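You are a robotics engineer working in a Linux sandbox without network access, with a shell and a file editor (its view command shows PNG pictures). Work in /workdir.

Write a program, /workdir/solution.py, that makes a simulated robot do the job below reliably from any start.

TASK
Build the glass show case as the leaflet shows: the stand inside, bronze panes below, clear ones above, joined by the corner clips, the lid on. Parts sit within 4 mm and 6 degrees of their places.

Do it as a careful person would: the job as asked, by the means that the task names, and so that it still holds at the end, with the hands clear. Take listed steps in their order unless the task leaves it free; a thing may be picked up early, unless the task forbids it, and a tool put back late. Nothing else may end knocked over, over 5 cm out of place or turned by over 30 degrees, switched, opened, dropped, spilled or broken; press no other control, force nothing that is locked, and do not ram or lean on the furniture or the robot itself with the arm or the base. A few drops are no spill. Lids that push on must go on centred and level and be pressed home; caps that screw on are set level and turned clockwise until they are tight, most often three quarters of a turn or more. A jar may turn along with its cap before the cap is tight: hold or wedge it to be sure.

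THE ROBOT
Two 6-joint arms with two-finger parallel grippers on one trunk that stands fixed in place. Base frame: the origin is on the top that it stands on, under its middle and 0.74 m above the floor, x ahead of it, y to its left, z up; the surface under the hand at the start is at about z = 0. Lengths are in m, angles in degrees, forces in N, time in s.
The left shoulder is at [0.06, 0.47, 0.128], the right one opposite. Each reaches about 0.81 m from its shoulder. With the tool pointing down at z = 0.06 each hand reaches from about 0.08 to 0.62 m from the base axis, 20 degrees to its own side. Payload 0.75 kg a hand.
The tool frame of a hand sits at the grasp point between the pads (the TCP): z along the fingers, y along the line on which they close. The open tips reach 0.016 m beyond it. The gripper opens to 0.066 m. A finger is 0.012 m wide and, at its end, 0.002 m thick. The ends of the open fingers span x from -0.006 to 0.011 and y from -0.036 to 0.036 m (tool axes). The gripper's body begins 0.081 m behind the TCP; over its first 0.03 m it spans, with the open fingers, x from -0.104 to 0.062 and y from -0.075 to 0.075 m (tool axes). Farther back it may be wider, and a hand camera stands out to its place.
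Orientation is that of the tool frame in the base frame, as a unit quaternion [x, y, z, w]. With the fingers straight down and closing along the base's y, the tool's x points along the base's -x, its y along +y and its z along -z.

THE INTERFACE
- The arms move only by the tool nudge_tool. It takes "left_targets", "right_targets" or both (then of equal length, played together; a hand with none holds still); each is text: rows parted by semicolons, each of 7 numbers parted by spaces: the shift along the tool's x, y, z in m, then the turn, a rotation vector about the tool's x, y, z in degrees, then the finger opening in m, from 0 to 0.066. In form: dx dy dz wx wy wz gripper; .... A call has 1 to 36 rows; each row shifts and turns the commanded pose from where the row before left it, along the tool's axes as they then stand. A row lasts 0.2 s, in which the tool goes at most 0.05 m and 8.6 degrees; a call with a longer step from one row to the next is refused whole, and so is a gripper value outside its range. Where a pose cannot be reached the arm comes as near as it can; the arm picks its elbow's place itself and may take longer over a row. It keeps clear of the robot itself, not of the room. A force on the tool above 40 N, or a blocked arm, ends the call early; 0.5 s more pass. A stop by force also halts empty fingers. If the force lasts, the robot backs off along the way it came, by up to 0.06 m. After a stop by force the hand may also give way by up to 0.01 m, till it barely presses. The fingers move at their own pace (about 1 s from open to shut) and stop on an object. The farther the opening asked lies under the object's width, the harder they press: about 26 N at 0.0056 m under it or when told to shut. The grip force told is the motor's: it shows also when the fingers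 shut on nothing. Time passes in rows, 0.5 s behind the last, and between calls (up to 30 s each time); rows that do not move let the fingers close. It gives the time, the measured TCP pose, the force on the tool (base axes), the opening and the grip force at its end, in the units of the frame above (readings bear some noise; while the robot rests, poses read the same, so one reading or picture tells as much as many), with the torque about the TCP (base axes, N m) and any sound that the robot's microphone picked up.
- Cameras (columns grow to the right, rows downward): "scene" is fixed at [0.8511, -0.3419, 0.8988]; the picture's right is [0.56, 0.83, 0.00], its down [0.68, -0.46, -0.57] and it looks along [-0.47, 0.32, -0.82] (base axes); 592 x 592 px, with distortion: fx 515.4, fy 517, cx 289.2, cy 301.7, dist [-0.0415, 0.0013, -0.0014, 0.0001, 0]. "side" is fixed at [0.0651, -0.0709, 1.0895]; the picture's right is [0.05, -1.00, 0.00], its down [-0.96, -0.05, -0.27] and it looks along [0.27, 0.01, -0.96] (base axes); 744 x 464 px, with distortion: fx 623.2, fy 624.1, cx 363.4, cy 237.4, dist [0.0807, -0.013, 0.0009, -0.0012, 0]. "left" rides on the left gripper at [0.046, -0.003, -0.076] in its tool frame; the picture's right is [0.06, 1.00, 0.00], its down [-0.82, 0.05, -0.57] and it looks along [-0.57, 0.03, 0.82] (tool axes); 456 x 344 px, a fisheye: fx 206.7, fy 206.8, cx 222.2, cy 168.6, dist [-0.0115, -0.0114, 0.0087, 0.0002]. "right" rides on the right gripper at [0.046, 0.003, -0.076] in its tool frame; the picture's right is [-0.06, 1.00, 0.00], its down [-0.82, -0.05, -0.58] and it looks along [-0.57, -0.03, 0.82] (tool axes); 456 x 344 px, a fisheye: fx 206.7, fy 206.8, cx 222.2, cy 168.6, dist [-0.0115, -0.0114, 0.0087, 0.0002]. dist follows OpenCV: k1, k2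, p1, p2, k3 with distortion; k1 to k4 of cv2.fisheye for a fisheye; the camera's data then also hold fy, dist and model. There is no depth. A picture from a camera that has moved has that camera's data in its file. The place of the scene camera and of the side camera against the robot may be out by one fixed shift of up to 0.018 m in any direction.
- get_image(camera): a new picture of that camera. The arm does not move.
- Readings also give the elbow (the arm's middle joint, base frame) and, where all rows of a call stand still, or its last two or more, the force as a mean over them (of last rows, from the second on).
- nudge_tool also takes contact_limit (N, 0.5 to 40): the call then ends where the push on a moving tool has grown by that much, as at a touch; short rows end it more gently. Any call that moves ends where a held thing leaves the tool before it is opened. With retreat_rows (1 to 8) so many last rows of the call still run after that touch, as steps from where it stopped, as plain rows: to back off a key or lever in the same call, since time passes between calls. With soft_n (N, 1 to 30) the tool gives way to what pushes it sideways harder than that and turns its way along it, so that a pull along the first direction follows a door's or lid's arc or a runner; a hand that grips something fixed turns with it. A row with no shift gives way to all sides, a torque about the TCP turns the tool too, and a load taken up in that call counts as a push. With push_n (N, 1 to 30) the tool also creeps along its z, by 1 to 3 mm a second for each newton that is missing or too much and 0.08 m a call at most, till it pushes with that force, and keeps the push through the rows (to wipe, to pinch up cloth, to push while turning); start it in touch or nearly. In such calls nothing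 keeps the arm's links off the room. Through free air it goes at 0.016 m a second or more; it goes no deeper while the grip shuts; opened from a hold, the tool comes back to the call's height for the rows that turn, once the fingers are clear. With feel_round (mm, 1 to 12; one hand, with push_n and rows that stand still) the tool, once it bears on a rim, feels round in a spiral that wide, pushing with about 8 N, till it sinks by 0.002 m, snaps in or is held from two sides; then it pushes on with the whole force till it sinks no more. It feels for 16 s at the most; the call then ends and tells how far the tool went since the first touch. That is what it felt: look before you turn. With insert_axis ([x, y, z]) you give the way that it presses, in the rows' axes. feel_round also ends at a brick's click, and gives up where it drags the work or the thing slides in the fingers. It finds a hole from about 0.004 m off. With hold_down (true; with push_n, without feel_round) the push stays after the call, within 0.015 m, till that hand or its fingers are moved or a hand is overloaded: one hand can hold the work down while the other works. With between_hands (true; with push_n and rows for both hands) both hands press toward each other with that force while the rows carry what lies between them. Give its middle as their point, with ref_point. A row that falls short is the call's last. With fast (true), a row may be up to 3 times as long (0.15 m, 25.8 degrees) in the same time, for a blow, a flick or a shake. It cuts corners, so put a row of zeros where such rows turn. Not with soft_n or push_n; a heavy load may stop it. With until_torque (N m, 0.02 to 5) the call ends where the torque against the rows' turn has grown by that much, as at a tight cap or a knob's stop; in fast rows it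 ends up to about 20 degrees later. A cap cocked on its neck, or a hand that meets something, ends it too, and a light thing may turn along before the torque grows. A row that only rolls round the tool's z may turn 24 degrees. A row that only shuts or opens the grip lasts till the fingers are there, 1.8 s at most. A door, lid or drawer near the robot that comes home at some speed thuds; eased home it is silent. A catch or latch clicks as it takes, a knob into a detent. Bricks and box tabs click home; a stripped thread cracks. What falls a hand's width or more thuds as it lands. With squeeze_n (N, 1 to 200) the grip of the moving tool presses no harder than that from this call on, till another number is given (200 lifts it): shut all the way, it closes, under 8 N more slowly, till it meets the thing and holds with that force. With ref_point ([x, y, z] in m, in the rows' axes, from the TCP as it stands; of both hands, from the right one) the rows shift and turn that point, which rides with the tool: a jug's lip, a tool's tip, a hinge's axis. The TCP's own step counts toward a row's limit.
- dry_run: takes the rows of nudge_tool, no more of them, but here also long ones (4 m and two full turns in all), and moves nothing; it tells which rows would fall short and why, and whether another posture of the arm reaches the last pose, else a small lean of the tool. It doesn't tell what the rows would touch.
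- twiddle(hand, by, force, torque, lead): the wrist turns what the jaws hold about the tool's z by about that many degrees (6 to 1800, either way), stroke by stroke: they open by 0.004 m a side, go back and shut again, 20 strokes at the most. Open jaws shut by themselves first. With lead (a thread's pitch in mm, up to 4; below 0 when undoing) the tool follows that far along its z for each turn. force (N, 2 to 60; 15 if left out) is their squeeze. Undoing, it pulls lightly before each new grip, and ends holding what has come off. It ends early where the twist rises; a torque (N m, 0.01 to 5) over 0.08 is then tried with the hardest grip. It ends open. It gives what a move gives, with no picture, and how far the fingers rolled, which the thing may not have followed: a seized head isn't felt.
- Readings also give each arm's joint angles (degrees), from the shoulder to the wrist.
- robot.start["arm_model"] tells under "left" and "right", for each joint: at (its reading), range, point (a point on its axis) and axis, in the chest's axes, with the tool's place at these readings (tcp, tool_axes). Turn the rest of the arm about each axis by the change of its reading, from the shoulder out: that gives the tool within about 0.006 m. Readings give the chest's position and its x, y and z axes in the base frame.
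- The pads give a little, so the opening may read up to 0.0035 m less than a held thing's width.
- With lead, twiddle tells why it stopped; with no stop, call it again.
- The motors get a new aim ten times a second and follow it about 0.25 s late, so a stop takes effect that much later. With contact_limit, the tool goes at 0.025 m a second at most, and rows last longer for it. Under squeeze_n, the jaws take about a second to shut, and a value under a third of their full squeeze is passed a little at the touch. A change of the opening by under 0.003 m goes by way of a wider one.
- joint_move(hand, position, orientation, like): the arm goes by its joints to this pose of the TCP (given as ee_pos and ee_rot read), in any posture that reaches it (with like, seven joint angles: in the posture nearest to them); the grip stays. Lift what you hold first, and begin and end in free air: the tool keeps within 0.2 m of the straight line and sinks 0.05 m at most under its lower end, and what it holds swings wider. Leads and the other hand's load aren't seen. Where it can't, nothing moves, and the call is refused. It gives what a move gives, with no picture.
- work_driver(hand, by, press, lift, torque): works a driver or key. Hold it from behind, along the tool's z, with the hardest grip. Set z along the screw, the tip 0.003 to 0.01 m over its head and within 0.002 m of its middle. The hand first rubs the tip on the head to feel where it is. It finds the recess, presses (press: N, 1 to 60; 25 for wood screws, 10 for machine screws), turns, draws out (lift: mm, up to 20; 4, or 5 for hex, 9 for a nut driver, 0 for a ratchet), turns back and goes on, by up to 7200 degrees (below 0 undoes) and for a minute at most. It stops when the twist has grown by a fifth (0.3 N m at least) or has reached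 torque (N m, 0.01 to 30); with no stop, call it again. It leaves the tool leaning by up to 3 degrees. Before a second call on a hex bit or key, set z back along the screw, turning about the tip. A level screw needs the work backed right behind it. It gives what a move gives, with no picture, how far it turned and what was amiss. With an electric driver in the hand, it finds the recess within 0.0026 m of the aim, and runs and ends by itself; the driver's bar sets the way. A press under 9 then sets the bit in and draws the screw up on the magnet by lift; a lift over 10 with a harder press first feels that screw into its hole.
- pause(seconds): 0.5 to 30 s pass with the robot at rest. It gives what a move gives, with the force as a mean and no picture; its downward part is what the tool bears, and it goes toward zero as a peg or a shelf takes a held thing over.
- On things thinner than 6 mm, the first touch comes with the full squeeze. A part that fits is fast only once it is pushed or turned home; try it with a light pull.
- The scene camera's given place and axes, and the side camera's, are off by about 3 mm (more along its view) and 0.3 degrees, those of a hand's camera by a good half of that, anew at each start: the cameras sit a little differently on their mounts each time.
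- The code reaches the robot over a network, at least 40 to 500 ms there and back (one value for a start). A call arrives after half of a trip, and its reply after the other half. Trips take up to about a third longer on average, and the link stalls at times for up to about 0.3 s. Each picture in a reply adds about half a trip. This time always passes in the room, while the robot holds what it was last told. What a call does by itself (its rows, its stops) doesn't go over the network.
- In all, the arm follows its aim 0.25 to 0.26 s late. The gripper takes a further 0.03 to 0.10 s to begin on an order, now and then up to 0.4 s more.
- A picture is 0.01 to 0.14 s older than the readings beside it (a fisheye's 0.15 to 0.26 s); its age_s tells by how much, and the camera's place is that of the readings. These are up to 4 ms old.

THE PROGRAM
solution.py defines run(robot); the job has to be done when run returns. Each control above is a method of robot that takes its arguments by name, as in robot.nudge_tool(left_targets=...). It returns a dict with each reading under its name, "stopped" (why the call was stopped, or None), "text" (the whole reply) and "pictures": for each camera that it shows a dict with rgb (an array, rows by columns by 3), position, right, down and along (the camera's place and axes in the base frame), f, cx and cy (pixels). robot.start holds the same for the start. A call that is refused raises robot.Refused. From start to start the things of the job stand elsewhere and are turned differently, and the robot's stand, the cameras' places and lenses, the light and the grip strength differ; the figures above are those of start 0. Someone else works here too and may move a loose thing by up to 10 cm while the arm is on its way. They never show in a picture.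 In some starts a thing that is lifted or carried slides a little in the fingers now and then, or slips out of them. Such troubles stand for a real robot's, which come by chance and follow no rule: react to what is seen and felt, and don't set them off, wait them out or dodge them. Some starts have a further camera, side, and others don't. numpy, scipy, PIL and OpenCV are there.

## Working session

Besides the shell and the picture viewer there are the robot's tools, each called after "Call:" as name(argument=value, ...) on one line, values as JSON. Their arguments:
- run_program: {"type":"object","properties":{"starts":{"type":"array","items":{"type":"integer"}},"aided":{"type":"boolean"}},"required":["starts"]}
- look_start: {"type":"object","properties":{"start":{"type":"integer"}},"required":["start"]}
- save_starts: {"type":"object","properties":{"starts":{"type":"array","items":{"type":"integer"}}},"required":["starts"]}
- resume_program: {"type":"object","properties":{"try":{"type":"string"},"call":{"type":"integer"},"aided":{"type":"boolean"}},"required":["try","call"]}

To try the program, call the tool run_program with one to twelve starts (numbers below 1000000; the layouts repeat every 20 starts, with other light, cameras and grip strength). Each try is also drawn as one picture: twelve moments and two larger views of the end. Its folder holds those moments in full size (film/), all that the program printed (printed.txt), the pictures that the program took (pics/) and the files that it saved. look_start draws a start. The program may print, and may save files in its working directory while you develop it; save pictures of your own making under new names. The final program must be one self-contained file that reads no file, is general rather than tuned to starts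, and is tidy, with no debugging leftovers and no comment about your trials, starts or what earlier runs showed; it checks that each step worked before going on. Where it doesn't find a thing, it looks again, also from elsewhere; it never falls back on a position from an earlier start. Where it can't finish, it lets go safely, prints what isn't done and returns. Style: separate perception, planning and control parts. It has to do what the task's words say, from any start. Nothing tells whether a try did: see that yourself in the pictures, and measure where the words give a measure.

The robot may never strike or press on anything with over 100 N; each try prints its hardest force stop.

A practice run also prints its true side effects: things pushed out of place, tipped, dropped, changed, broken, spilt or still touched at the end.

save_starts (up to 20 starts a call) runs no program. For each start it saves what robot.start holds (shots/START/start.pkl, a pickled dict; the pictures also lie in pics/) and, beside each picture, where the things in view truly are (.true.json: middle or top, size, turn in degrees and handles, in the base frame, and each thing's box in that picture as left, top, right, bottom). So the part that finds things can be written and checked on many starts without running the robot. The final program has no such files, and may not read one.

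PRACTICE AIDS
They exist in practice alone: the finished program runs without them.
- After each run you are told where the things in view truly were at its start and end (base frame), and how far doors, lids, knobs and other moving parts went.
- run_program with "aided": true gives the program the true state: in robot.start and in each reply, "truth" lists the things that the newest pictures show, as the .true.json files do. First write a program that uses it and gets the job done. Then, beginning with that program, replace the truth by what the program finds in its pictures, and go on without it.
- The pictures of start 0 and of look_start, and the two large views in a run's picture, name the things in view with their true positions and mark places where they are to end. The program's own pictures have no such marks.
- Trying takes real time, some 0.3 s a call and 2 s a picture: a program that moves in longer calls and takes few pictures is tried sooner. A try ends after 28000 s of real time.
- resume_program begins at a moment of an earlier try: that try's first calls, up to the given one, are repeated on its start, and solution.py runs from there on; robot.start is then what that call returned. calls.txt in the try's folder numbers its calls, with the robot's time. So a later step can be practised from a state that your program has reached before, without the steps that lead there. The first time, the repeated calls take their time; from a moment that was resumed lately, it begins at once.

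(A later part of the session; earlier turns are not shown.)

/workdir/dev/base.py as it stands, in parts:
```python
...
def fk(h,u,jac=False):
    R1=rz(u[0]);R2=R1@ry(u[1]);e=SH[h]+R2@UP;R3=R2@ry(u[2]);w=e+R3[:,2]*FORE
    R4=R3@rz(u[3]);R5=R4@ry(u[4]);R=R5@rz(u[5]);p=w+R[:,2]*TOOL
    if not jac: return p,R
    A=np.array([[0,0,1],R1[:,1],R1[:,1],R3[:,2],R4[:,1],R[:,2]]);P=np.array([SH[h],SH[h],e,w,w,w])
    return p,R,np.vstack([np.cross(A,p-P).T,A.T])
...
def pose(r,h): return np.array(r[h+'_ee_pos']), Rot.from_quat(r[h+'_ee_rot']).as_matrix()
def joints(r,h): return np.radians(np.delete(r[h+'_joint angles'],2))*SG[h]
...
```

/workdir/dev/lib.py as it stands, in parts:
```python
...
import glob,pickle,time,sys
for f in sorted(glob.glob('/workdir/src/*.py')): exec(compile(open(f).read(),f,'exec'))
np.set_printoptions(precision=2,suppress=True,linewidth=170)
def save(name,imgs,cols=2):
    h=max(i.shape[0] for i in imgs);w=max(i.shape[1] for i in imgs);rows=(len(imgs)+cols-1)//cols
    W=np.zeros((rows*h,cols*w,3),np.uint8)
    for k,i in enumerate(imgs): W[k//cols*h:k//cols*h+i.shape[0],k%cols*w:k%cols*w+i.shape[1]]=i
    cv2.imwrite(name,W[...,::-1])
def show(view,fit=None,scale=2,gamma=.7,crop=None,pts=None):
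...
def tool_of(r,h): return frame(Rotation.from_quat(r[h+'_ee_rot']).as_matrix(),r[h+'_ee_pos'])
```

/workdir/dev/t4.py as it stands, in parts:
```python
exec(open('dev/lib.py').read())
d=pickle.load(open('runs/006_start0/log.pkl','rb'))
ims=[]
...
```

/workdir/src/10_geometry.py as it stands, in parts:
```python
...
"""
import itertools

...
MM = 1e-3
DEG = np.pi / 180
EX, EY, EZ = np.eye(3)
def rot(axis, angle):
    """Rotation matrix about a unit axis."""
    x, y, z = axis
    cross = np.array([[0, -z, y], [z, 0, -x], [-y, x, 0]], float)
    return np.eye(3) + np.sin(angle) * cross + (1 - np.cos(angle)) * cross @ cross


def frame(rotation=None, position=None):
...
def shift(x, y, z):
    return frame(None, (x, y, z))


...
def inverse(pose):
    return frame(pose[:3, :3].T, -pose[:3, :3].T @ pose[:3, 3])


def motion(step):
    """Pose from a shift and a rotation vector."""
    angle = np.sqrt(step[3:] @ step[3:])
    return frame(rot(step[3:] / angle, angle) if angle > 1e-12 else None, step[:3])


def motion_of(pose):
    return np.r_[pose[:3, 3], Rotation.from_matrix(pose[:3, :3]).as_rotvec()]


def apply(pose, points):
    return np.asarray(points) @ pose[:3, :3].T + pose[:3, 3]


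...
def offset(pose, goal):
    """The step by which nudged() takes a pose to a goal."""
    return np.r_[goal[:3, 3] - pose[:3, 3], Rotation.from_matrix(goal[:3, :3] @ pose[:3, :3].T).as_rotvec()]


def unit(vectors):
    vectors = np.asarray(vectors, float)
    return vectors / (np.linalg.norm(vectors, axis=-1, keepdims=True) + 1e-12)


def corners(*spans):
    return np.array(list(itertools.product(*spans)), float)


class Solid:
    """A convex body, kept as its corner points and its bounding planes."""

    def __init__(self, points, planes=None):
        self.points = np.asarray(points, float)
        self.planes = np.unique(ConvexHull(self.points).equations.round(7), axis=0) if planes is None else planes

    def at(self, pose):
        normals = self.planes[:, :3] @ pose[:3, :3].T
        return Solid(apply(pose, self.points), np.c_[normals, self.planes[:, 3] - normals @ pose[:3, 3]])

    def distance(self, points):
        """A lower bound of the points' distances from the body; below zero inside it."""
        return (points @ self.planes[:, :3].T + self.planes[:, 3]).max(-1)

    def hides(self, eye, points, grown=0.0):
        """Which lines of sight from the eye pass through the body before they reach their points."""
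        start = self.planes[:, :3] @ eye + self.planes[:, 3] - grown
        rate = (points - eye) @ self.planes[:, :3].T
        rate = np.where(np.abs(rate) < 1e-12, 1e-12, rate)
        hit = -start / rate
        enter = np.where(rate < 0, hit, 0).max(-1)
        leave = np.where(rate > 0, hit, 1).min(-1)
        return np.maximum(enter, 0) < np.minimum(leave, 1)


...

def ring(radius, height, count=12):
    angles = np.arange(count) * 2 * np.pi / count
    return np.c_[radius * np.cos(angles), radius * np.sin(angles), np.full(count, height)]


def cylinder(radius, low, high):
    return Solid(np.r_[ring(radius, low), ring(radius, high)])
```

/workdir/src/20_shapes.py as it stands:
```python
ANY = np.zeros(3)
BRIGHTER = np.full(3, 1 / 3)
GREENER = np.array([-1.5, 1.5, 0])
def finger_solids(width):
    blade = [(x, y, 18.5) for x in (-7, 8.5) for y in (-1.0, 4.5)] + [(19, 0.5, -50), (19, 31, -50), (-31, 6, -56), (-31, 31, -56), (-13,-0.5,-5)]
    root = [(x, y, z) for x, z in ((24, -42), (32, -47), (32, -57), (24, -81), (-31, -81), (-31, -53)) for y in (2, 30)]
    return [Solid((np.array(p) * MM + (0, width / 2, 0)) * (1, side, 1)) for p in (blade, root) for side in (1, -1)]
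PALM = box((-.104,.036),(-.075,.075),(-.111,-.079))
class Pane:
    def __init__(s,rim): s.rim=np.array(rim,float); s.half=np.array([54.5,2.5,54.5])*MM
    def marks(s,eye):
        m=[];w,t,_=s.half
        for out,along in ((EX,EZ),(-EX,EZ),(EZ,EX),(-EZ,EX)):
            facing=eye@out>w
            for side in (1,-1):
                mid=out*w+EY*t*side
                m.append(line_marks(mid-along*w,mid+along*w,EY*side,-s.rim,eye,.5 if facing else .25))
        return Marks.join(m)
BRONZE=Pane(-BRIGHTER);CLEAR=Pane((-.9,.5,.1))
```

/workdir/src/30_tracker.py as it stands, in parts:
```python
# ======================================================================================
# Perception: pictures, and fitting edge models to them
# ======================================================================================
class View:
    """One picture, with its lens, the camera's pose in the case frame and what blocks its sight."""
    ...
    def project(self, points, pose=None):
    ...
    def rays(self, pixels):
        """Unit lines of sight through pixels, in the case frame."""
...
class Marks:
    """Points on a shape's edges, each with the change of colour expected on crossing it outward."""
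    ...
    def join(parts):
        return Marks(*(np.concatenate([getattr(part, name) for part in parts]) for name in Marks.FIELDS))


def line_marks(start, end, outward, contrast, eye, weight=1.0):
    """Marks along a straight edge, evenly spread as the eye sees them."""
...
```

View /workdir/v/a.png

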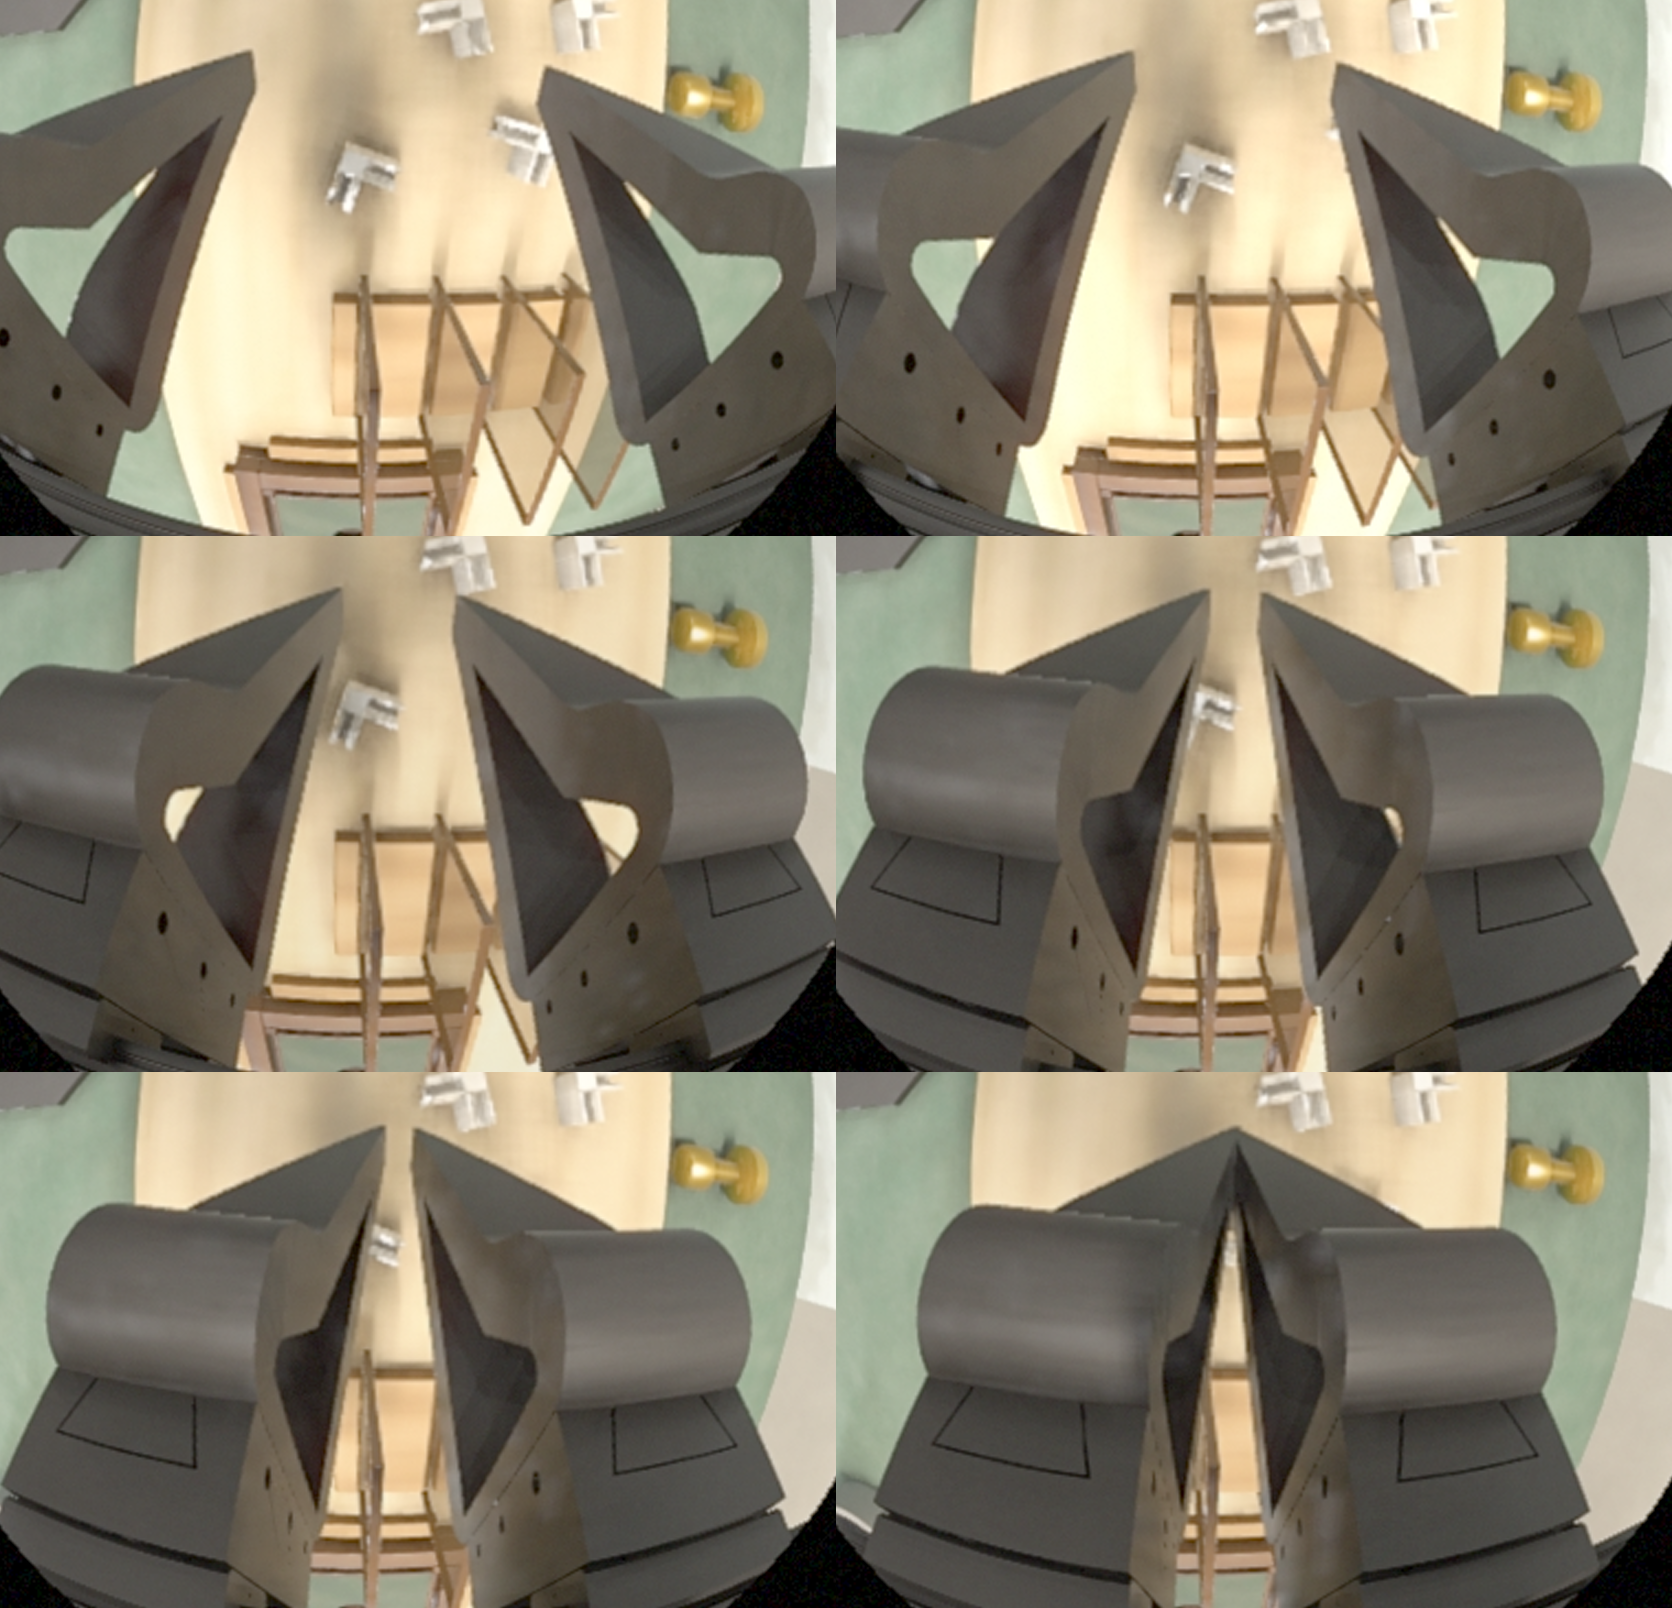

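```bash
cd /workdir; cat > dev/t8.py <<'E'
exec(open('dev/lib.py').read())
from scipy.optimize import least_squares
data=[]
for s in range(20):
    r=pickle.load(open(f'shots/{s}/start.pkl','rb'))
    for h in('left','right'): data.append(((s,h),View(r['pictures'][h]),tool_of(r,h),r[h+'_width']))
d=pickle.load(open('runs/006_start0/log.pkl','rb'))
for p in d['pics']:
    if p['tag']=='finger' and p['read']['left_width']>.003: data.append(((0,'left'),View(p['p']),tool_of(p['read'],'left'),p['read']['left_width']))
M={h:np.array([motion_of(inverse(T)@v.read_pose) for k,v,T,w in data if k[1]==h]) for h in('left','right')}
for h in M: print(h,M[h].mean(0)*1000,M[h].std(0)*1000)
L0=np.array([[(-7,0,14),(-27,3,-46)],[(7,2.5,15),(13,14,-15)],[(-5,0,17),(5,0,17)]])*MM
OUT=np.array([(-1,-1,0),(0,1,1),(0,-1,.3)],float)
class F:
    def __init__(s,L,w): s.L=L;s.w=w
    def marks(s,eye):
        return Marks.join([line_marks((a+EY*s.w/2)*(1,sg,1),(b+EY*s.w/2)*(1,sg,1),unit(o)*(1,sg,1),BRIGHTER,eye) for sg in(1,-1) for (a,b),o in zip(s.L,OUT)])
S=np.r_[[1.7*MM]*3,[.17*DEG]*3];I=np.eye(4);keys=sorted({k for k,*_ in data});L=L0.copy()
for it in range(3):
    obs=[];ims=[]
    for k,v,T,w in data:
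        m=motion(M[k[1]].mean(0));v.pose=m;sh=F(L,w)
        f=Fit(lambda x:[(v,m@motion(x*S),sh,I)],6,lambda x:[],(14,4),1000);pr=f.probes[0]
        hit=f.strengths*np.exp(-.5*(f.misses/2)**2);j=hit.argmax(1);n=np.arange(len(j));g=hit.max(1)>.5
        px=(pr.pixels+f.offsets[n,j][:,None]*pr.normals)[g];P=pr.points[g];sg=np.sign(P[:,1]);Q=P*np.c_[sg*0+1,sg,sg*0+1]-EY*w/2
        li=np.argmin([np.linalg.norm(np.cross(Q-a,unit(b-a)),axis=1) for a,b in L],0)
        v.pose=I;obs.append((keys.index(k),m,v.rays(px),sg,li,w));v.pose=m
        if k in((0,'left'),(3,'right'),(7,'left')) and len(ims)<4: ims.append(show(v,f,2.2,.55,crop=(40,100,420,344)))
    def res(x):
        Lx=L+x[:18].reshape(3,2,3)*MM*5;o=[x[:18]*.3,x[18:]]
        o.append([(Lx[2,:,1].mean())/.3e-3])
        for i,m,r,sg,li,w in obs:
            C=m@motion(x[18+6*i:24+6*i]*S);A=(Lx[li]+EY*w/2)*np.c_[sg*0+1,sg,sg*0+1][:,None]-C[:3,3]
            o.append((unit(np.cross(A[:,0],A[:,1]))*(r@C[:3,:3].T)).sum(1)*207/.6)
        return np.concatenate(o)
    r=least_squares(res,np.zeros(18+6*len(keys)),loss='soft_l1',max_nfev=12);L=L+r.x[:18].reshape(3,2,3)*MM*5
    print((L/MM).reshape(3,6),'res',np.median(np.abs(r.fun[300:]))*.6*1.48,'mount sd',r.x[18:].reshape(-1,6).std(0),r.x[18:].reshape(-1,6).mean(0))
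print((r.x[18:].reshape(-1,6)*S/np.r_[[MM]*3,[DEG]*3])[[keys.index((s,h)) for s in(0,5,9) for h in('left','right')]])
save('v/a.png',ims,2)
E
python3 dev/t8.py
```

```text
left [  46.47   -2.71  -76.25 -489.72 -461.35 1458.85] [0.44 0.34 0.24 1.12 1.13 1.6 ]
right [  46.45    2.79  -76.64 -468.83 -497.93 1574.31] [0.28 0.26 0.18 1.06 1.26 1.3 ]
[[ -5.99   0.87  13.66 -20.63   3.01 -48.  ]
 [  8.12   2.42  15.2   14.09  14.95 -14.4 ]
 [ -5.18   0.22  14.14   4.74  -0.53  12.87]] res 0.3576421067872956 mount sd [0.7  0.78 0.91 0.13 0.14 0.17] [-0.03  0.03  0.04 -0.   -0.    0.06]
[[ -3.28   0.57  12.94 -22.24   5.13 -47.45]
 [  8.21   2.53  15.26  14.2   15.11 -14.31]
 [ -5.1    0.88  11.32   4.59  -0.87  14.56]] res 0.18330953582068946 mount sd [0.49 0.67 0.76 0.12 0.09 0.1 ] [ 0.18  0.    0.   -0.    0.05  0.06]
[[ -2.82   0.34  12.76 -23.99   6.12 -46.73]
 [  8.13   2.65  15.3   14.25  15.01 -14.35]
 [ -3.15   0.37  12.16   4.31  -0.33  18.3 ]] res 0.11956358445549081 mount sd [0.52 0.7  0.89 0.3  0.63 0.64] [ 0.16  0.01 -0.05 -0.02  0.38  0.53]
[[ 0.44 -0.48 -0.32 -0.    0.19  0.22]
 [-1.15 -0.88 -1.9   0.04 -0.02 -0.11]
 [-1.78 -0.33  1.38  0.    0.19 -0.04]
 [-0.25  1.49 -2.53 -0.06 -0.03 -0.04]
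 [-0.65  0.26  1.45 -0.02  0.04  0.01]
 [ 1.28 -1.16 -2.25 -0.03 -0.09  0.11]]
```

View /workdir/v/a.png

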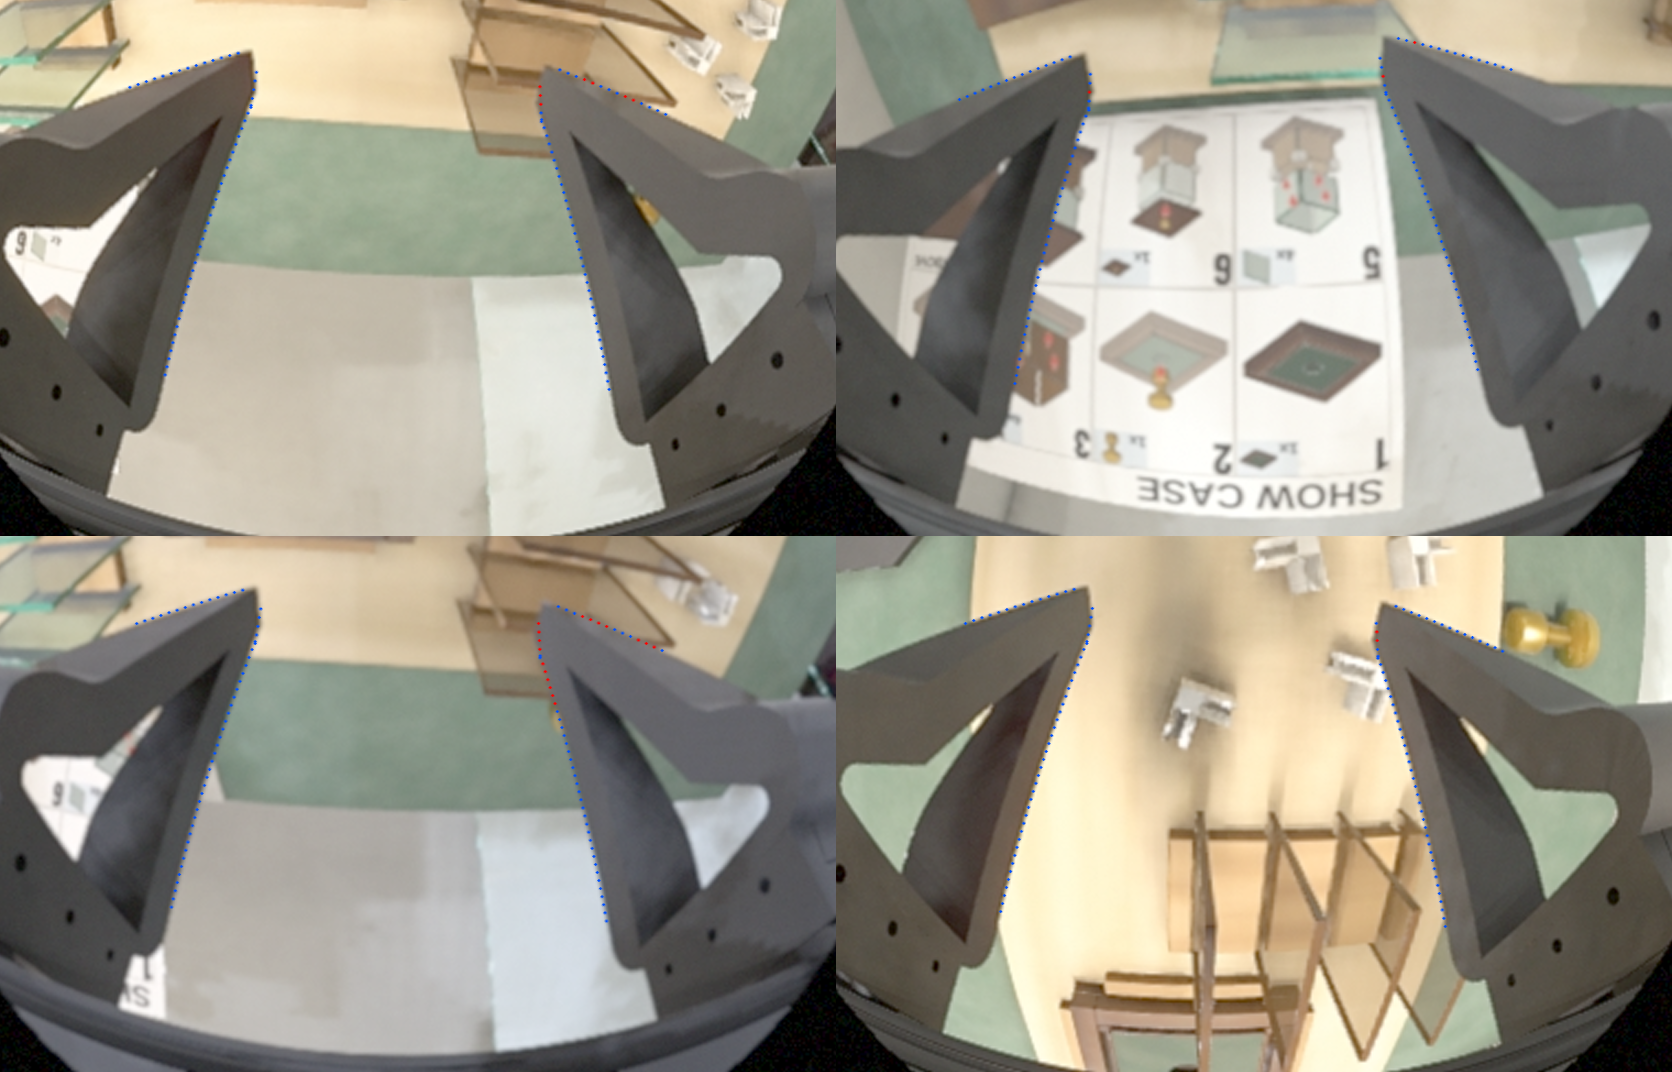

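```bash
cd /workdir; sed -i 's/^L0=.*/L0=np.array([[(-3.6,.5,11),(-24,6.1,-46.7)],[(8.3,3,14.5),(14.25,15,-14.35)]])*MM/; s/x\[:18\].reshape(3,2,3)/x[:12].reshape(2,2,3)/g; /o.append(\[(Lx\[2/d; s/reshape(3,6)/reshape(2,6)/; s/max_nfev=12/max_nfev=30/; s/for it in range(3)/for it in range(2)/' dev/t8.py; python3 dev/t8.py | tail -12
cat > dev/t4.py <<'E'
exec(open('dev/lib.py').read())
ims=[]
for st in (0,5,9):
  d=pickle.load(open(f'runs/006_start{st}/log.pkl','rb'))
  for i,p in enumerate(d['pics']):
    if p['tag']=='other':
        v=View(p['p']);o='left' if p['cam']=='right' else 'right';T=tool_of(p['read'],o);u=v.project(T[:3,3][None])[0]
        print(st,i,u,np.linalg.norm(T[:3,3]-v.pose[:3,3]))
E
python3 dev/t4.py
```

```text
left [  46.47   -2.71  -76.25 -489.72 -461.35 1458.85] [0.44 0.34 0.24 1.12 1.13 1.6 ]
right [  46.45    2.79  -76.64 -468.83 -497.93 1574.31] [0.28 0.26 0.18 1.06 1.26 1.3 ]
[[ -3.38   0.47  10.92 -24.2    6.24 -46.61]
 [  8.35   2.87  14.45  14.21  15.1  -14.32]] res 0.10385987629481723 mount sd [0.52 0.69 0.88 0.31 0.62 0.6 ] [ 0.16  0.01 -0.04 -0.01  0.38  0.51]
[[ -3.36   0.46  10.91 -24.25   6.26 -46.59]
 [  8.36   2.83  14.44  14.21  15.1  -14.32]] res 0.10298992807337451 mount sd [0.52 0.69 0.88 0.32 0.6  0.61] [ 0.16  0.01 -0.04 -0.01  0.38  0.53]
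[[ 0.29 -0.55 -0.26 -0.04  0.26  0.22]
 [-1.15 -0.87 -1.91  0.05 -0.02 -0.12]
 [-1.72 -0.34  1.37 -0.03  0.15 -0.01]
 [-0.26  1.47 -2.49 -0.06 -0.01 -0.02]
 [-0.61  0.31  1.41 -0.    0.02  0.02]
 [ 1.25 -1.26 -2.15 -0.07 -0.05  0.17]]
0 7 [485.25 231.05] 0.5743630297990985
0 14 [468.57 183.35] 0.46471842012126013
0 21 [465.01 240.74] 0.6433894077461954
0 39 [-26.23 221.44] 0.5477435257490498
0 46 [-46.89 176.86] 0.5096853342995068
0 53 [  3.25 229.16] 0.4605012703565539
5 7 [490.56 214.63] 0.6541990140622347
5 14 [493.37 185.92] 0.5129110449190971
5 21 [494.25 202.98] 0.5882075654052743
5 32 [-33.86 195.29] 0.7274239891562554
5 39 [-37.31 231.79] 0.5880696047237945
5 46 [ -6.68 235.46] 0.7297634822324286
9 7 [489.27 180.98] 0.5567131936643859
9 14 [455.17 212.01] 0.6281977475285947
9 21 [487.58 141.17] 0.4851810177655346
9 32 [-51.48 175.01] 0.5854378019909544
9 39 [ -5.58 217.07] 0.6465992885860609
9 46 [-34.67 216.54] 0.5162671885758381
```

```bash
cd /workdir; cat > dev/t4.py <<'E'
exec(open('dev/lib.py').read())
ns={};exec(open('dev/base.py').read(),ns);fk,ik,joints=ns['fk'],ns['ik'],ns['joints']
r=pickle.load(open('shots/0/start.pkl','rb'));print(r.keys());print(r['arm_model']['left'])
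for s in range(20):
    r=pickle.load(open(f'shots/{s}/start.pkl','rb'))
    o=[]
    for h in('left','right'):
        p,R=fk(h,joints(r,h));o+=[(p-r[h+'_ee_pos'])*1000]
    print(s,r['chest position'],*o,np.array(r['left_ee_pos'])*1000,np.array(r['right_ee_pos'])*1000,r['pictures']['scene']['position'],r['pictures']['side']['position'])
d=pickle.load(open('runs/004_start0/log.pkl','rb'));print(d['log'][5]['r'])
E
python3 dev/t4.py
```

```text
dict_keys(['stopped', 'text', 'clock', 'left_ee_pos', 'left_ee_rot', 'left_force', 'left_torque', 'left_width', 'left_finger_force', 'left_joint angles', 'left_elbow', 'right_ee_pos', 'right_ee_rot', 'right_force', 'right_torque', 'right_width', 'right_finger_force', 'right_joint angles', 'right_elbow', 'chest position', 'chest axes', 'pictures', 'arm_model'])
{'at': [54.32, 31.32, 0.0, 43.38, 0.08, 106.14, 54.17], 'range': [[-175.0, 175.0], [-104.0, 70.0], [0.0, 0.0], [2.0, 178.0], [-175.0, 175.0], [-105.0, 126.0], [-175.0, 175.0]], 'point': [[0.06, 0.47, -0.048], [0.06, 0.47, 0.0], [0.06, 0.47, 0.0], [0.1806, 0.302, 0.2253], [0.2932, 0.1453, 0.2781], [0.3494, 0.0669, 0.3045], [0.3484, 0.0681, 0.1997]], 'axis': [[0.0, 0.0, -1.0], [0.8123, 0.5833, 0.0], [0.0, 0.0, 0.0], [0.8123, 0.5833, 0.0], [-0.5626, 0.7835, -0.2637], [0.8125, 0.583, -0.0014], [0.0098, -0.0112, 0.9999]], 'slides': [False, False, False, False, False, False, False], 'tcp': [0.3476, 0.0692, 0.1047], 'tool_axes': [[-1.0, 0.0022, 0.009], [0.0023, 0.9999, 0.0112], [-0.009, 0.0112, -0.9999]]}
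0 [-0.0001, -0.0002, 0.128] [ 0.2  -0.11  0.08] [ 0.14 -0.15 -0.12] [347.4  69.3 232.7] [ 287.2 -207.4  300.2] [ 0.85 -0.34  0.9 ] [ 0.07 -0.07  1.09]
1 [0.0002, 0.0001, 0.128] [ 0.03 -0.04  0.31] [-0.09 -0.31 -0.19] [290.5   3.6 232.9] [ 345.6 -236.   235.2] [0.9  0.4  0.78] [-0.68  0.83  0.66]
2 [-0.0001, 0.0, 0.1279] [ 0.01 -0.13  0.1 ] [-0.21 -0.16 -0.43] [335.3 115.2 233.6] [ 298.3 -191.6  276.3] [ 0.89 -0.4   0.85] [-0.13  0.04  1.44]
3 [0.0, 0.0, 0.128] [ 0.2  -0.21 -0.02] [-0.25  0.17  0.11] [351.6  48.8 232.7] [ 332.7 -252.9  235.5] [-0.13 -0.54  0.97] [ 0.36 -0.04  1.15]
4 [0.0001, 0.0, 0.1279] [ 0.37  0.02 -0.29] [-0.29  0.13 -0.23] [289.4  26.7 260.6] [ 329.6 -258.2  235.7] [0.84 0.88 0.88] [-0.17  0.01  1.45]
5 [0.0, 0.0001, 0.1281] [ 0.01 -0.15 -0.56] [-0.35 -0.28  0.06] [348.2  66.1 232.5] [ 365.6 -352.3  281.2] [ 0.92 -0.44  0.83] [-0.23  0.61  1.21]
6 [-0.0001, -0.0, 0.1282] [-0.57 -0.06  0.05] [-0.17 -0.3   0.01] [334.1 119.4 234.5] [ 349.2 -230.6  235. ] [0.69 0.52 0.92] [ 0.02 -0.07  1.15]
7 [0.0, -0.0001, 0.1281] [-0.23 -0.06 -0.07] [-0.17 -0.02 -0.59] [290.1  10.3 232.9] [ 419.6 -386.7  235.6] [-0.23 -0.57  0.85] [0.29 0.24 1.05]
8 [-0.0001, 0.0001, 0.1281] [ 0.03 -0.23  0.23] [-0.25  0.07  0.22] [351.3  49.5 233.2] [ 291.4 -300.9  301.3] [ 0.81 -0.51  0.87] [-0.16 -0.27  1.46]
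9 [-0.0, -0.0, 0.1281] [ 0.18 -0.03 -0.37] [-0.   -0.3  -0.47] [289.1  23.9 232.7] [ 342.4 -385.7  320.1] [0.76 0.51 0.74] [ 0.   -0.31  1.1 ]
10 [0.0001, 0.0001, 0.1279] [-0.33 -0.15 -0.09] [ 0.01 -0.   -0.29] [290.2  10.4 232.5] [ 284.5 -209.9  291.3] [0.79 0.06 0.99] [-0.23 -0.25  1.43]
11 [-0.0002, 0.0002, 0.128] [-0.28 -0.5  -0.55] [-0.26 -0.5  -0.54] [351.9  46.2 232.8] [ 406.7 -339.6  235.3] [0.87 0.35 0.72] [-0.21  0.53  0.73]
12 [0.0001, 0.0001, 0.1278] [-0.02 -0.13  0.06] [-0.44  0.29 -0.5 ] [285.4  53.3 281.9] [ 309.6 -172.3  281.6] [0.32 0.78 0.69] [-0.17 -0.52  0.88]
13 [-0.0001, 0.0001, 0.1281] [ 0.14  0.11 -0.54] [-0.06 -0.28 -0.18] [395.6 611.4 220.9] [ 274.5 -223.9  314.8] [-0.53  0.85  1.07] [-0.21  0.13  1.53]
14 [-0.0, -0.0, 0.1278] [ 0.3  -0.16 -0.19] [-0.2  -0.21  0.03] [347.2  73.  233. ] [ 286.8 -208.2  289.5] [-0.05 -0.57  0.97] [0.41 0.1  1.51]
15 [-0.0, -0.0001, 0.128] [-0.25 -0.22 -0.64] [-0.02  0.07  0.18] [289.9  15.6 233.4] [ 328.1 -260.   235.6] [0.55 0.68 0.68] [-0.57  0.7   0.85]
16 [-0.0001, -0.0, 0.1282] [ 0.04 -0.26 -0.27] [-0.04 -0.09  0.06] [289.6   2.2 232.7] [ 320.9 -268.3  266.1] [-0.3  -0.64  1.27] [0.36 0.28 1.09]
17 [-0.0002, -0.0, 0.128] [-0.01  0.03 -0.1 ] [-0.    0.21 -0.16] [396.4 470.9 297.6] [ 342.7 -299.   302.5] [0.86 0.48 0.79] [-0.18 -0.17  1.49]
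18 [-0.0002, 0.0001, 0.128] [-0.29 -0.17 -0.16] [ 0.05 -0.15 -0.17] [289.8  15.1 232.3] [ 276.6 -221.5  330.5] [ 0.85 -0.32  0.9 ] [-0.16 -0.34  1.4 ]
19 [0.0, -0.0001, 0.1279] [-0.03  0.45 -0.08] [-0.09 -0.3   0.18] [351.   50.9 232.3] [ 342.  -240.6  235.1] [-0.28  0.45  0.82] [0.48 0.18 1.11]
{'stopped': None, 'text': "clock: 9.4\nleft_ee_pos: [0.3098, 0.1046, 0.1939]\nleft_ee_rot: [0.513, 0.846, -0.043, 0.137]\nleft_force: [3.7, -5.0, 0.8]\nleft_mean force: [2.98, -5.09, 0.96]\nleft_torque: [-0.13, 0.0, 0.04]\nleft_width: 0.0661\nleft_finger_force: 0.0\nleft_joint angles: [56.7, 5.6, 0.0, 91.2, -2.6, 66.9, -5.1]\nleft_elbow: [0.1079, 0.3952, 0.4211]\nright_ee_pos: [0.2874, -0.2074, 0.3006]\nright_ee_rot: [-0.001, 1.0, -0.003, -0.003]\nright_force: [0.0, -1.4, 0.1]\nright_mean force: [-0.49, -0.49, -0.56]\nright_torque: [0.0, -0.05, 0.0]\nright_width: 0.0658\nright_finger_force: 0.1\nright_joint angles: [49.1, -0.3, 0.0, 76.4, 0.1, 104.4, 49.0]\nright_elbow: [0.0987, -0.4271, 0.4277]\nleft joints allow a turn about the tool's z of: [170.0, -180.0]\nchest position: [-0.0001, -0.0002, 0.128]\nchest axes: [[1.0, 0.0, 0.0], [0.0, 1.0, 0.0], [0.0, 0.0, 1.0]]", 'clock': 9.4, 'left_ee_pos': [0.3098, 0.1046, 0.1939], 'left_ee_rot': [0.513, 0.846, -0.043, 0.137], 'left_force': [3.7, -5.0, 0.8], 'left_mean force': [2.98, -5.09, 0.96], 'left_torque': [-0.13, 0.0, 0.04], 'left_width': 0.0661, 'left_finger_force': 0.0, 'left_joint angles': [56.7, 5.6, 0.0, 91.2, -2.6, 66.9, -5.1], 'left_elbow': [0.1079, 0.3952, 0.4211], 'right_ee_pos': [0.2874, -0.2074, 0.3006], 'right_ee_rot': [-0.001, 1.0, -0.003, -0.003], 'right_force': [0.0, -1.4, 0.1], 'right_mean force': [-0.49, -0.49, -0.56], 'right_torque': [0.0, -0.05, 0.0], 'right_width': 0.0658, 'right_finger_force': 0.1, 'right_joint angles':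 [49.1, -0.3, 0.0, 76.4, 0.1, 104.4, 49.0], 'right_elbow': [0.0987, -0.4271, 0.4277], "left joints allow a turn about the tool's z of": [170.0, -180.0], 'chest position': [-0.0001, -0.0002, 0.128], 'chest axes': [[1.0, 0.0, 0.0], [0.0, 1.0, 0.0], [0.0, 0.0, 1.0]]}
```

```bash
cd /workdir; cp -r src dev/src_old; python3 - <<'E'
s=open('src/10_geometry.py').read()
s=s[:s.index('class Solid:')]+'''def ring(radius, height, count=12):
    angles = np.arange(count) * 2 * np.pi / count
    return np.c_[radius * np.cos(angles), radius * np.sin(angles), np.full(count, height)]


class Body:
    """A union of convex pieces, each kept as its corner points and its bounding planes."""

    def __init__(self, points, planes, counts):
        self.points, self.planes, self.counts = points, planes, counts
        self.first_points, self.first_planes = (np.cumsum(counts, 0) - counts).T

    def at(self, pose):
        normals = self.planes[:, :3] @ pose[:3, :3].T
        levels = self.planes[:, 3:] - normals @ pose[:3, 3:]
        return Body(apply(pose, self.points), np.concatenate([normals, levels], 1), self.counts)

    def gaps(self, other):
        """Lower bounds of the distances between the pieces of two bodies; below zero where they overlap."""
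        return np.maximum(self.beyond_faces(other), other.beyond_faces(self).T)

    def beyond_faces(self, other):
        nearest = np.minimum.reduceat(self.planes[:, :3] @ other.points.T, other.first_points, axis=1)
        return np.maximum.reduceat(nearest + self.planes[:, 3:], self.first_planes, axis=0)

    def hides(self, eye, points, grown=0.0):
        """Which lines of sight from the eye pass through the body before they reach their points."""
        start = self.planes[:, :3] @ eye + self.planes[:, 3] - grown
        rate = (points - eye) @ self.planes[:, :3].T + 1e-13
        hit = -start / rate
        enter = np.maximum.reduceat(np.where(rate < 0, hit, 0), self.first_planes, axis=1)
        leave = np.minimum.reduceat(np.where(rate > 0, hit, 1), self.first_planes, axis=1)
        return (np.maximum(enter, 0) < np.minimum(leave, 1)).any(1)


def union(bodies):
    return Body(*(np.concatenate([getattr(body, name) for body in bodies]) for name in ("points", "planes", "counts")))


def hull(points_mm):
    points = np.asarray(points_mm, float) * MM
    planes = np.unique(ConvexHull(points).equations.round(7), axis=0)
    return Body(points, planes, np.array([[len(points), len(planes)]]))


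def box(xs, ys, zs):
    return hull(corners(xs, ys, zs))


def cylinder(radius, low, high, count=12):
    return hull(np.r_[ring(radius, low, count), ring(radius, high, count)])
'''
open('src/10_geometry.py','w').write(s)
E
sed -i "s#/workdir/src/\*.py#/workdir/dev/src_old/*.py#" dev/lib.py; cp dev/lib.py dev/lib_old.py; sed -i "s#/workdir/dev/src_old/\*.py#/workdir/src/*.py#" dev/lib.py
rm src/20_shapes.py src/30_tracker.py
cat > src/20_robot.py <<'E'
# ======================================================================================
# The robot: kinematics, outline and calibration
# ======================================================================================

SIDES = ("left", "right")
WIDE_OPEN = 0.066
PAD = np.array([2.5, 0, 10]) * MM


class Arm:
    """One arm's kinematics in the base frame, as its motors read them."""

    AXES = (EZ, EY, EY, EZ, EY, EZ)
    LEVERS = np.array([(0, 0, 0), (0, 0, 0), (0.05955, 0, 0.3), (0, 0, 0.3), (0, 0, 0), (0, 0, 0)])
    HAND = 0.1998
    LOW = np.radians([-175, -104, 13, -175, -105, -175])
    HIGH = np.radians([175, 70, 178, 175, 126, 175])
    MASSES = ((1, 0.8, (0.042, 0, 0.21)), (2, 0.75, (0, 0, 0.165)), (5, 0.9, (-0.008, 0, 0.09)))

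    def __init__(self, side, start):
        self.side = side
        self.shoulder = np.round(start["chest position"], 3) + start["arm_model"][side]["point"][1]
        self.signs = np.array([-1, 1, 1, -1, 1, -1]) if side == "left" else np.ones(6)

    def links(self, joints):
        """The frames behind the six joints, and the tool's."""
        poses = [frame(None, self.shoulder)]
        for axis, angle, lever in zip(self.AXES, joints, self.LEVERS):
            poses.append(poses[-1] @ frame(rot(axis, angle), lever))
        return np.array(poses[1:] + [poses[-1] @ shift(0, 0, self.HAND)])

    def tool(self, joints):
        return self.links(joints)[-1]

    def axes(self, links):
        return np.einsum("nij,nj->ni", links[:6, :3, :3], self.AXES)

    def jacobian(self, joints):
        links = self.links(joints)
        axes = self.axes(links)
        return np.r_[np.cross(axes, links[6, :3, 3] - links[:6, :3, 3]).T, axes.T]

    def weight(self, joints):
        """The torque of the arm's own weight on each joint."""
        links = self.links(joints)
        axes, torque = self.axes(links), np.zeros(6)
        for link, mass, centre in self.MASSES:
            lever = (apply(links[link], centre) - links[:6, :3, 3]) * (np.arange(6) <= link)[:, None]
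            torque += 9.81 * mass * (axes[:, 1] * lever[:, 0] - axes[:, 0] * lever[:, 1])
        return torque

    def solve(self, pose):
        """The joints (elbow up, wrist bent forward) for a tool pose, or None if it is out of reach."""
        wrist = pose[:3, 3] - pose[:3, 2] * self.HAND - self.shoulder
        upper, fore = np.linalg.norm(self.LEVERS[2:4], axis=1)
        kink = np.arctan2(self.LEVERS[2, 0], self.LEVERS[2, 2])
        cosine = (wrist @ wrist - upper ** 2 - fore ** 2) / (2 * upper * fore)
        if abs(cosine) >= 1:
            return None
        bend = np.arccos(cosine)
        waist = np.arctan2(wrist[1], wrist[0])
        lean = np.arctan2(np.hypot(*wrist[:2]), wrist[2]) - np.arctan2(fore * np.sin(bend), upper + fore * cosine)
        rest = (rot(EZ, waist) @ rot(EY, lean + bend)).T @ pose[:3, :3]
        joints = np.array([waist, lean - kink, bend + kink, np.arctan2(rest[1, 2], rest[0, 2]),
                           np.arccos(np.clip(rest[2, 2], -1, 1)), np.arctan2(rest[2, 1], -rest[2, 0])])
        return joints if (joints > self.LOW).all() and (joints < self.HIGH).all() else None

    def read(self, reply):
        """The joints that agree best with both the read angles and the read tool pose."""
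        joints = np.radians(np.delete(reply[self.side + "_joint angles"], 2)) * self.signs
        pose = frame(Rotation.from_quat(reply[self.side + "_ee_rot"]).as_matrix(), reply[self.side + "_ee_pos"])
        trust = 1 / np.repeat([0.08 * MM, 0.06 * DEG], 3)
        rows = np.r_[self.jacobian(joints) * trust[:, None], np.eye(6) / (0.04 * DEG)]
        misses = np.r_[offset(self.tool(joints), pose) * trust, np.zeros(6)]
        return joints + np.linalg.lstsq(rows, misses, rcond=None)[0]


FINGER = union([
    hull([(x, y, 16.5) for x in (-2, 8) for y in (0, 2.3)] + [(x, y, -47) for x in (-24.5, 21) for y in (5, 29)]),
    hull([(x, y, z) for x, z in ((24, -43), (31, -47), (31, -57), (24, -81), (-30, -81), (-25, -47)) for y in (3, 31)])])
PALM = union([box((-36, 36), (-75, 75), (-135, -79)), box((-106, -30), (-30, 30), (-150, -77)),
              box((30, 64), (-20, 20), (-110, -62)), box((-40, 40), (-40, 40), (-225, -135))])
LIMBS = ((0, cylinder(75, -128, 35, 8)), (1, box((-35, 75), (-45, 45), (0, 330))), (2, box((-30, 30), (-42, 42), (0, 300))))


@functools.lru_cache(maxsize=None)
def fingers(width_mm):
    """The two blades, then the two roots, in the tool frame."""
    return union([FINGER.at(np.diag([1.0, side, 1, 1]) @ shift(0, width_mm * MM / 2, 0)) for side in (1, -1)])


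def outline(links, width):
    """An arm's body: the fingers first, the palm next, the limbs last."""
    hand = union([fingers(round(width / MM)), PALM]).at(links[6])
    return union([hand] + [limb.at(links[index]) for index, limb in LIMBS])


class Calibration:
    """Where an arm truly is, in the case frame, when its motors read given angles.

    The unknowns are the pose of its foot, each joint's offset and give under weight, and its camera's seat.
    """

    SPREAD = np.r_[12 * MM, 12 * MM, 5 * MM, np.array([0.5, 0.5, 0.8]) * DEG, np.full(6, 2 * DEG),
                   np.array([0.01, 0.3, 0.3, 2, 2, 2]) * DEG, np.full(3, 1.7 * MM), np.full(3, 0.17 * DEG)]
    SEATS = {"left": motion(np.array([46.47, -2.71, -76.25, -489.7, -461.4, 1458.9]) * MM),
             "right": motion(np.array([46.45, 2.79, -76.64, -468.8, -497.9, 1574.3]) * MM)}

    def __init__(self, arm, base):
        self.arm, self.rough_base = arm, base
        self.x, self.covariance = np.zeros(len(self.SPREAD)), np.eye(len(self.SPREAD))

    def terms(self, x=None):
        return ((self.x if x is None else x) * self.SPREAD).reshape(4, 6)

    def base(self, x=None):
        return self.rough_base @ motion(self.terms(x)[0])

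    def bend(self, joints, x=None):
        _, offsets, give, _ = self.terms(x)
        return offsets + give * self.arm.weight(joints)

    def links(self, joints, x=None):
        return self.base(x) @ self.arm.links(joints + self.bend(joints, x))

    def tool(self, joints, x=None):
        return self.links(joints, x)[-1]

    def seat(self, x=None):
        return self.SEATS[self.arm.side] @ motion(self.terms(x)[3])

    def camera(self, joints, x=None):
        return self.tool(joints, x) @ self.seat(x)

    def solve(self, tool):
        """The joint readings at which the tool truly has this pose, or None."""
        true = self.arm.solve(inverse(self.base()) @ tool)
        return None if true is None else true - self.bend(true - self.terms()[1])

    def expect(self, predict, noise):
        """A pose predicted from the unknowns, its spread, and the gain that turns a fit of it into a lesson."""
        pose = predict(self.x)
        slopes = np.stack([motion_of(inverse(pose) @ predict(self.x + step)) / 0.01
                           for step in 0.01 * np.eye(len(self.x))], 1)
        spread = np.linalg.cholesky(slopes @ self.covariance @ slopes.T + np.diag(noise ** 2))
        return pose, spread, self.covariance @ slopes.T @ np.linalg.inv(spread).T

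    def learn(self, gain, fit):
        self.x = self.x + gain @ fit.x
        self.covariance = self.covariance - gain @ (np.eye(6) - fit.covariance) @ gain.T


E
sed -i 's/^import itertools/import functools\nimport itertools/' src/10_geometry.py; printf '\n\n' >> src/10_geometry.py
```

```text
(no output)
```

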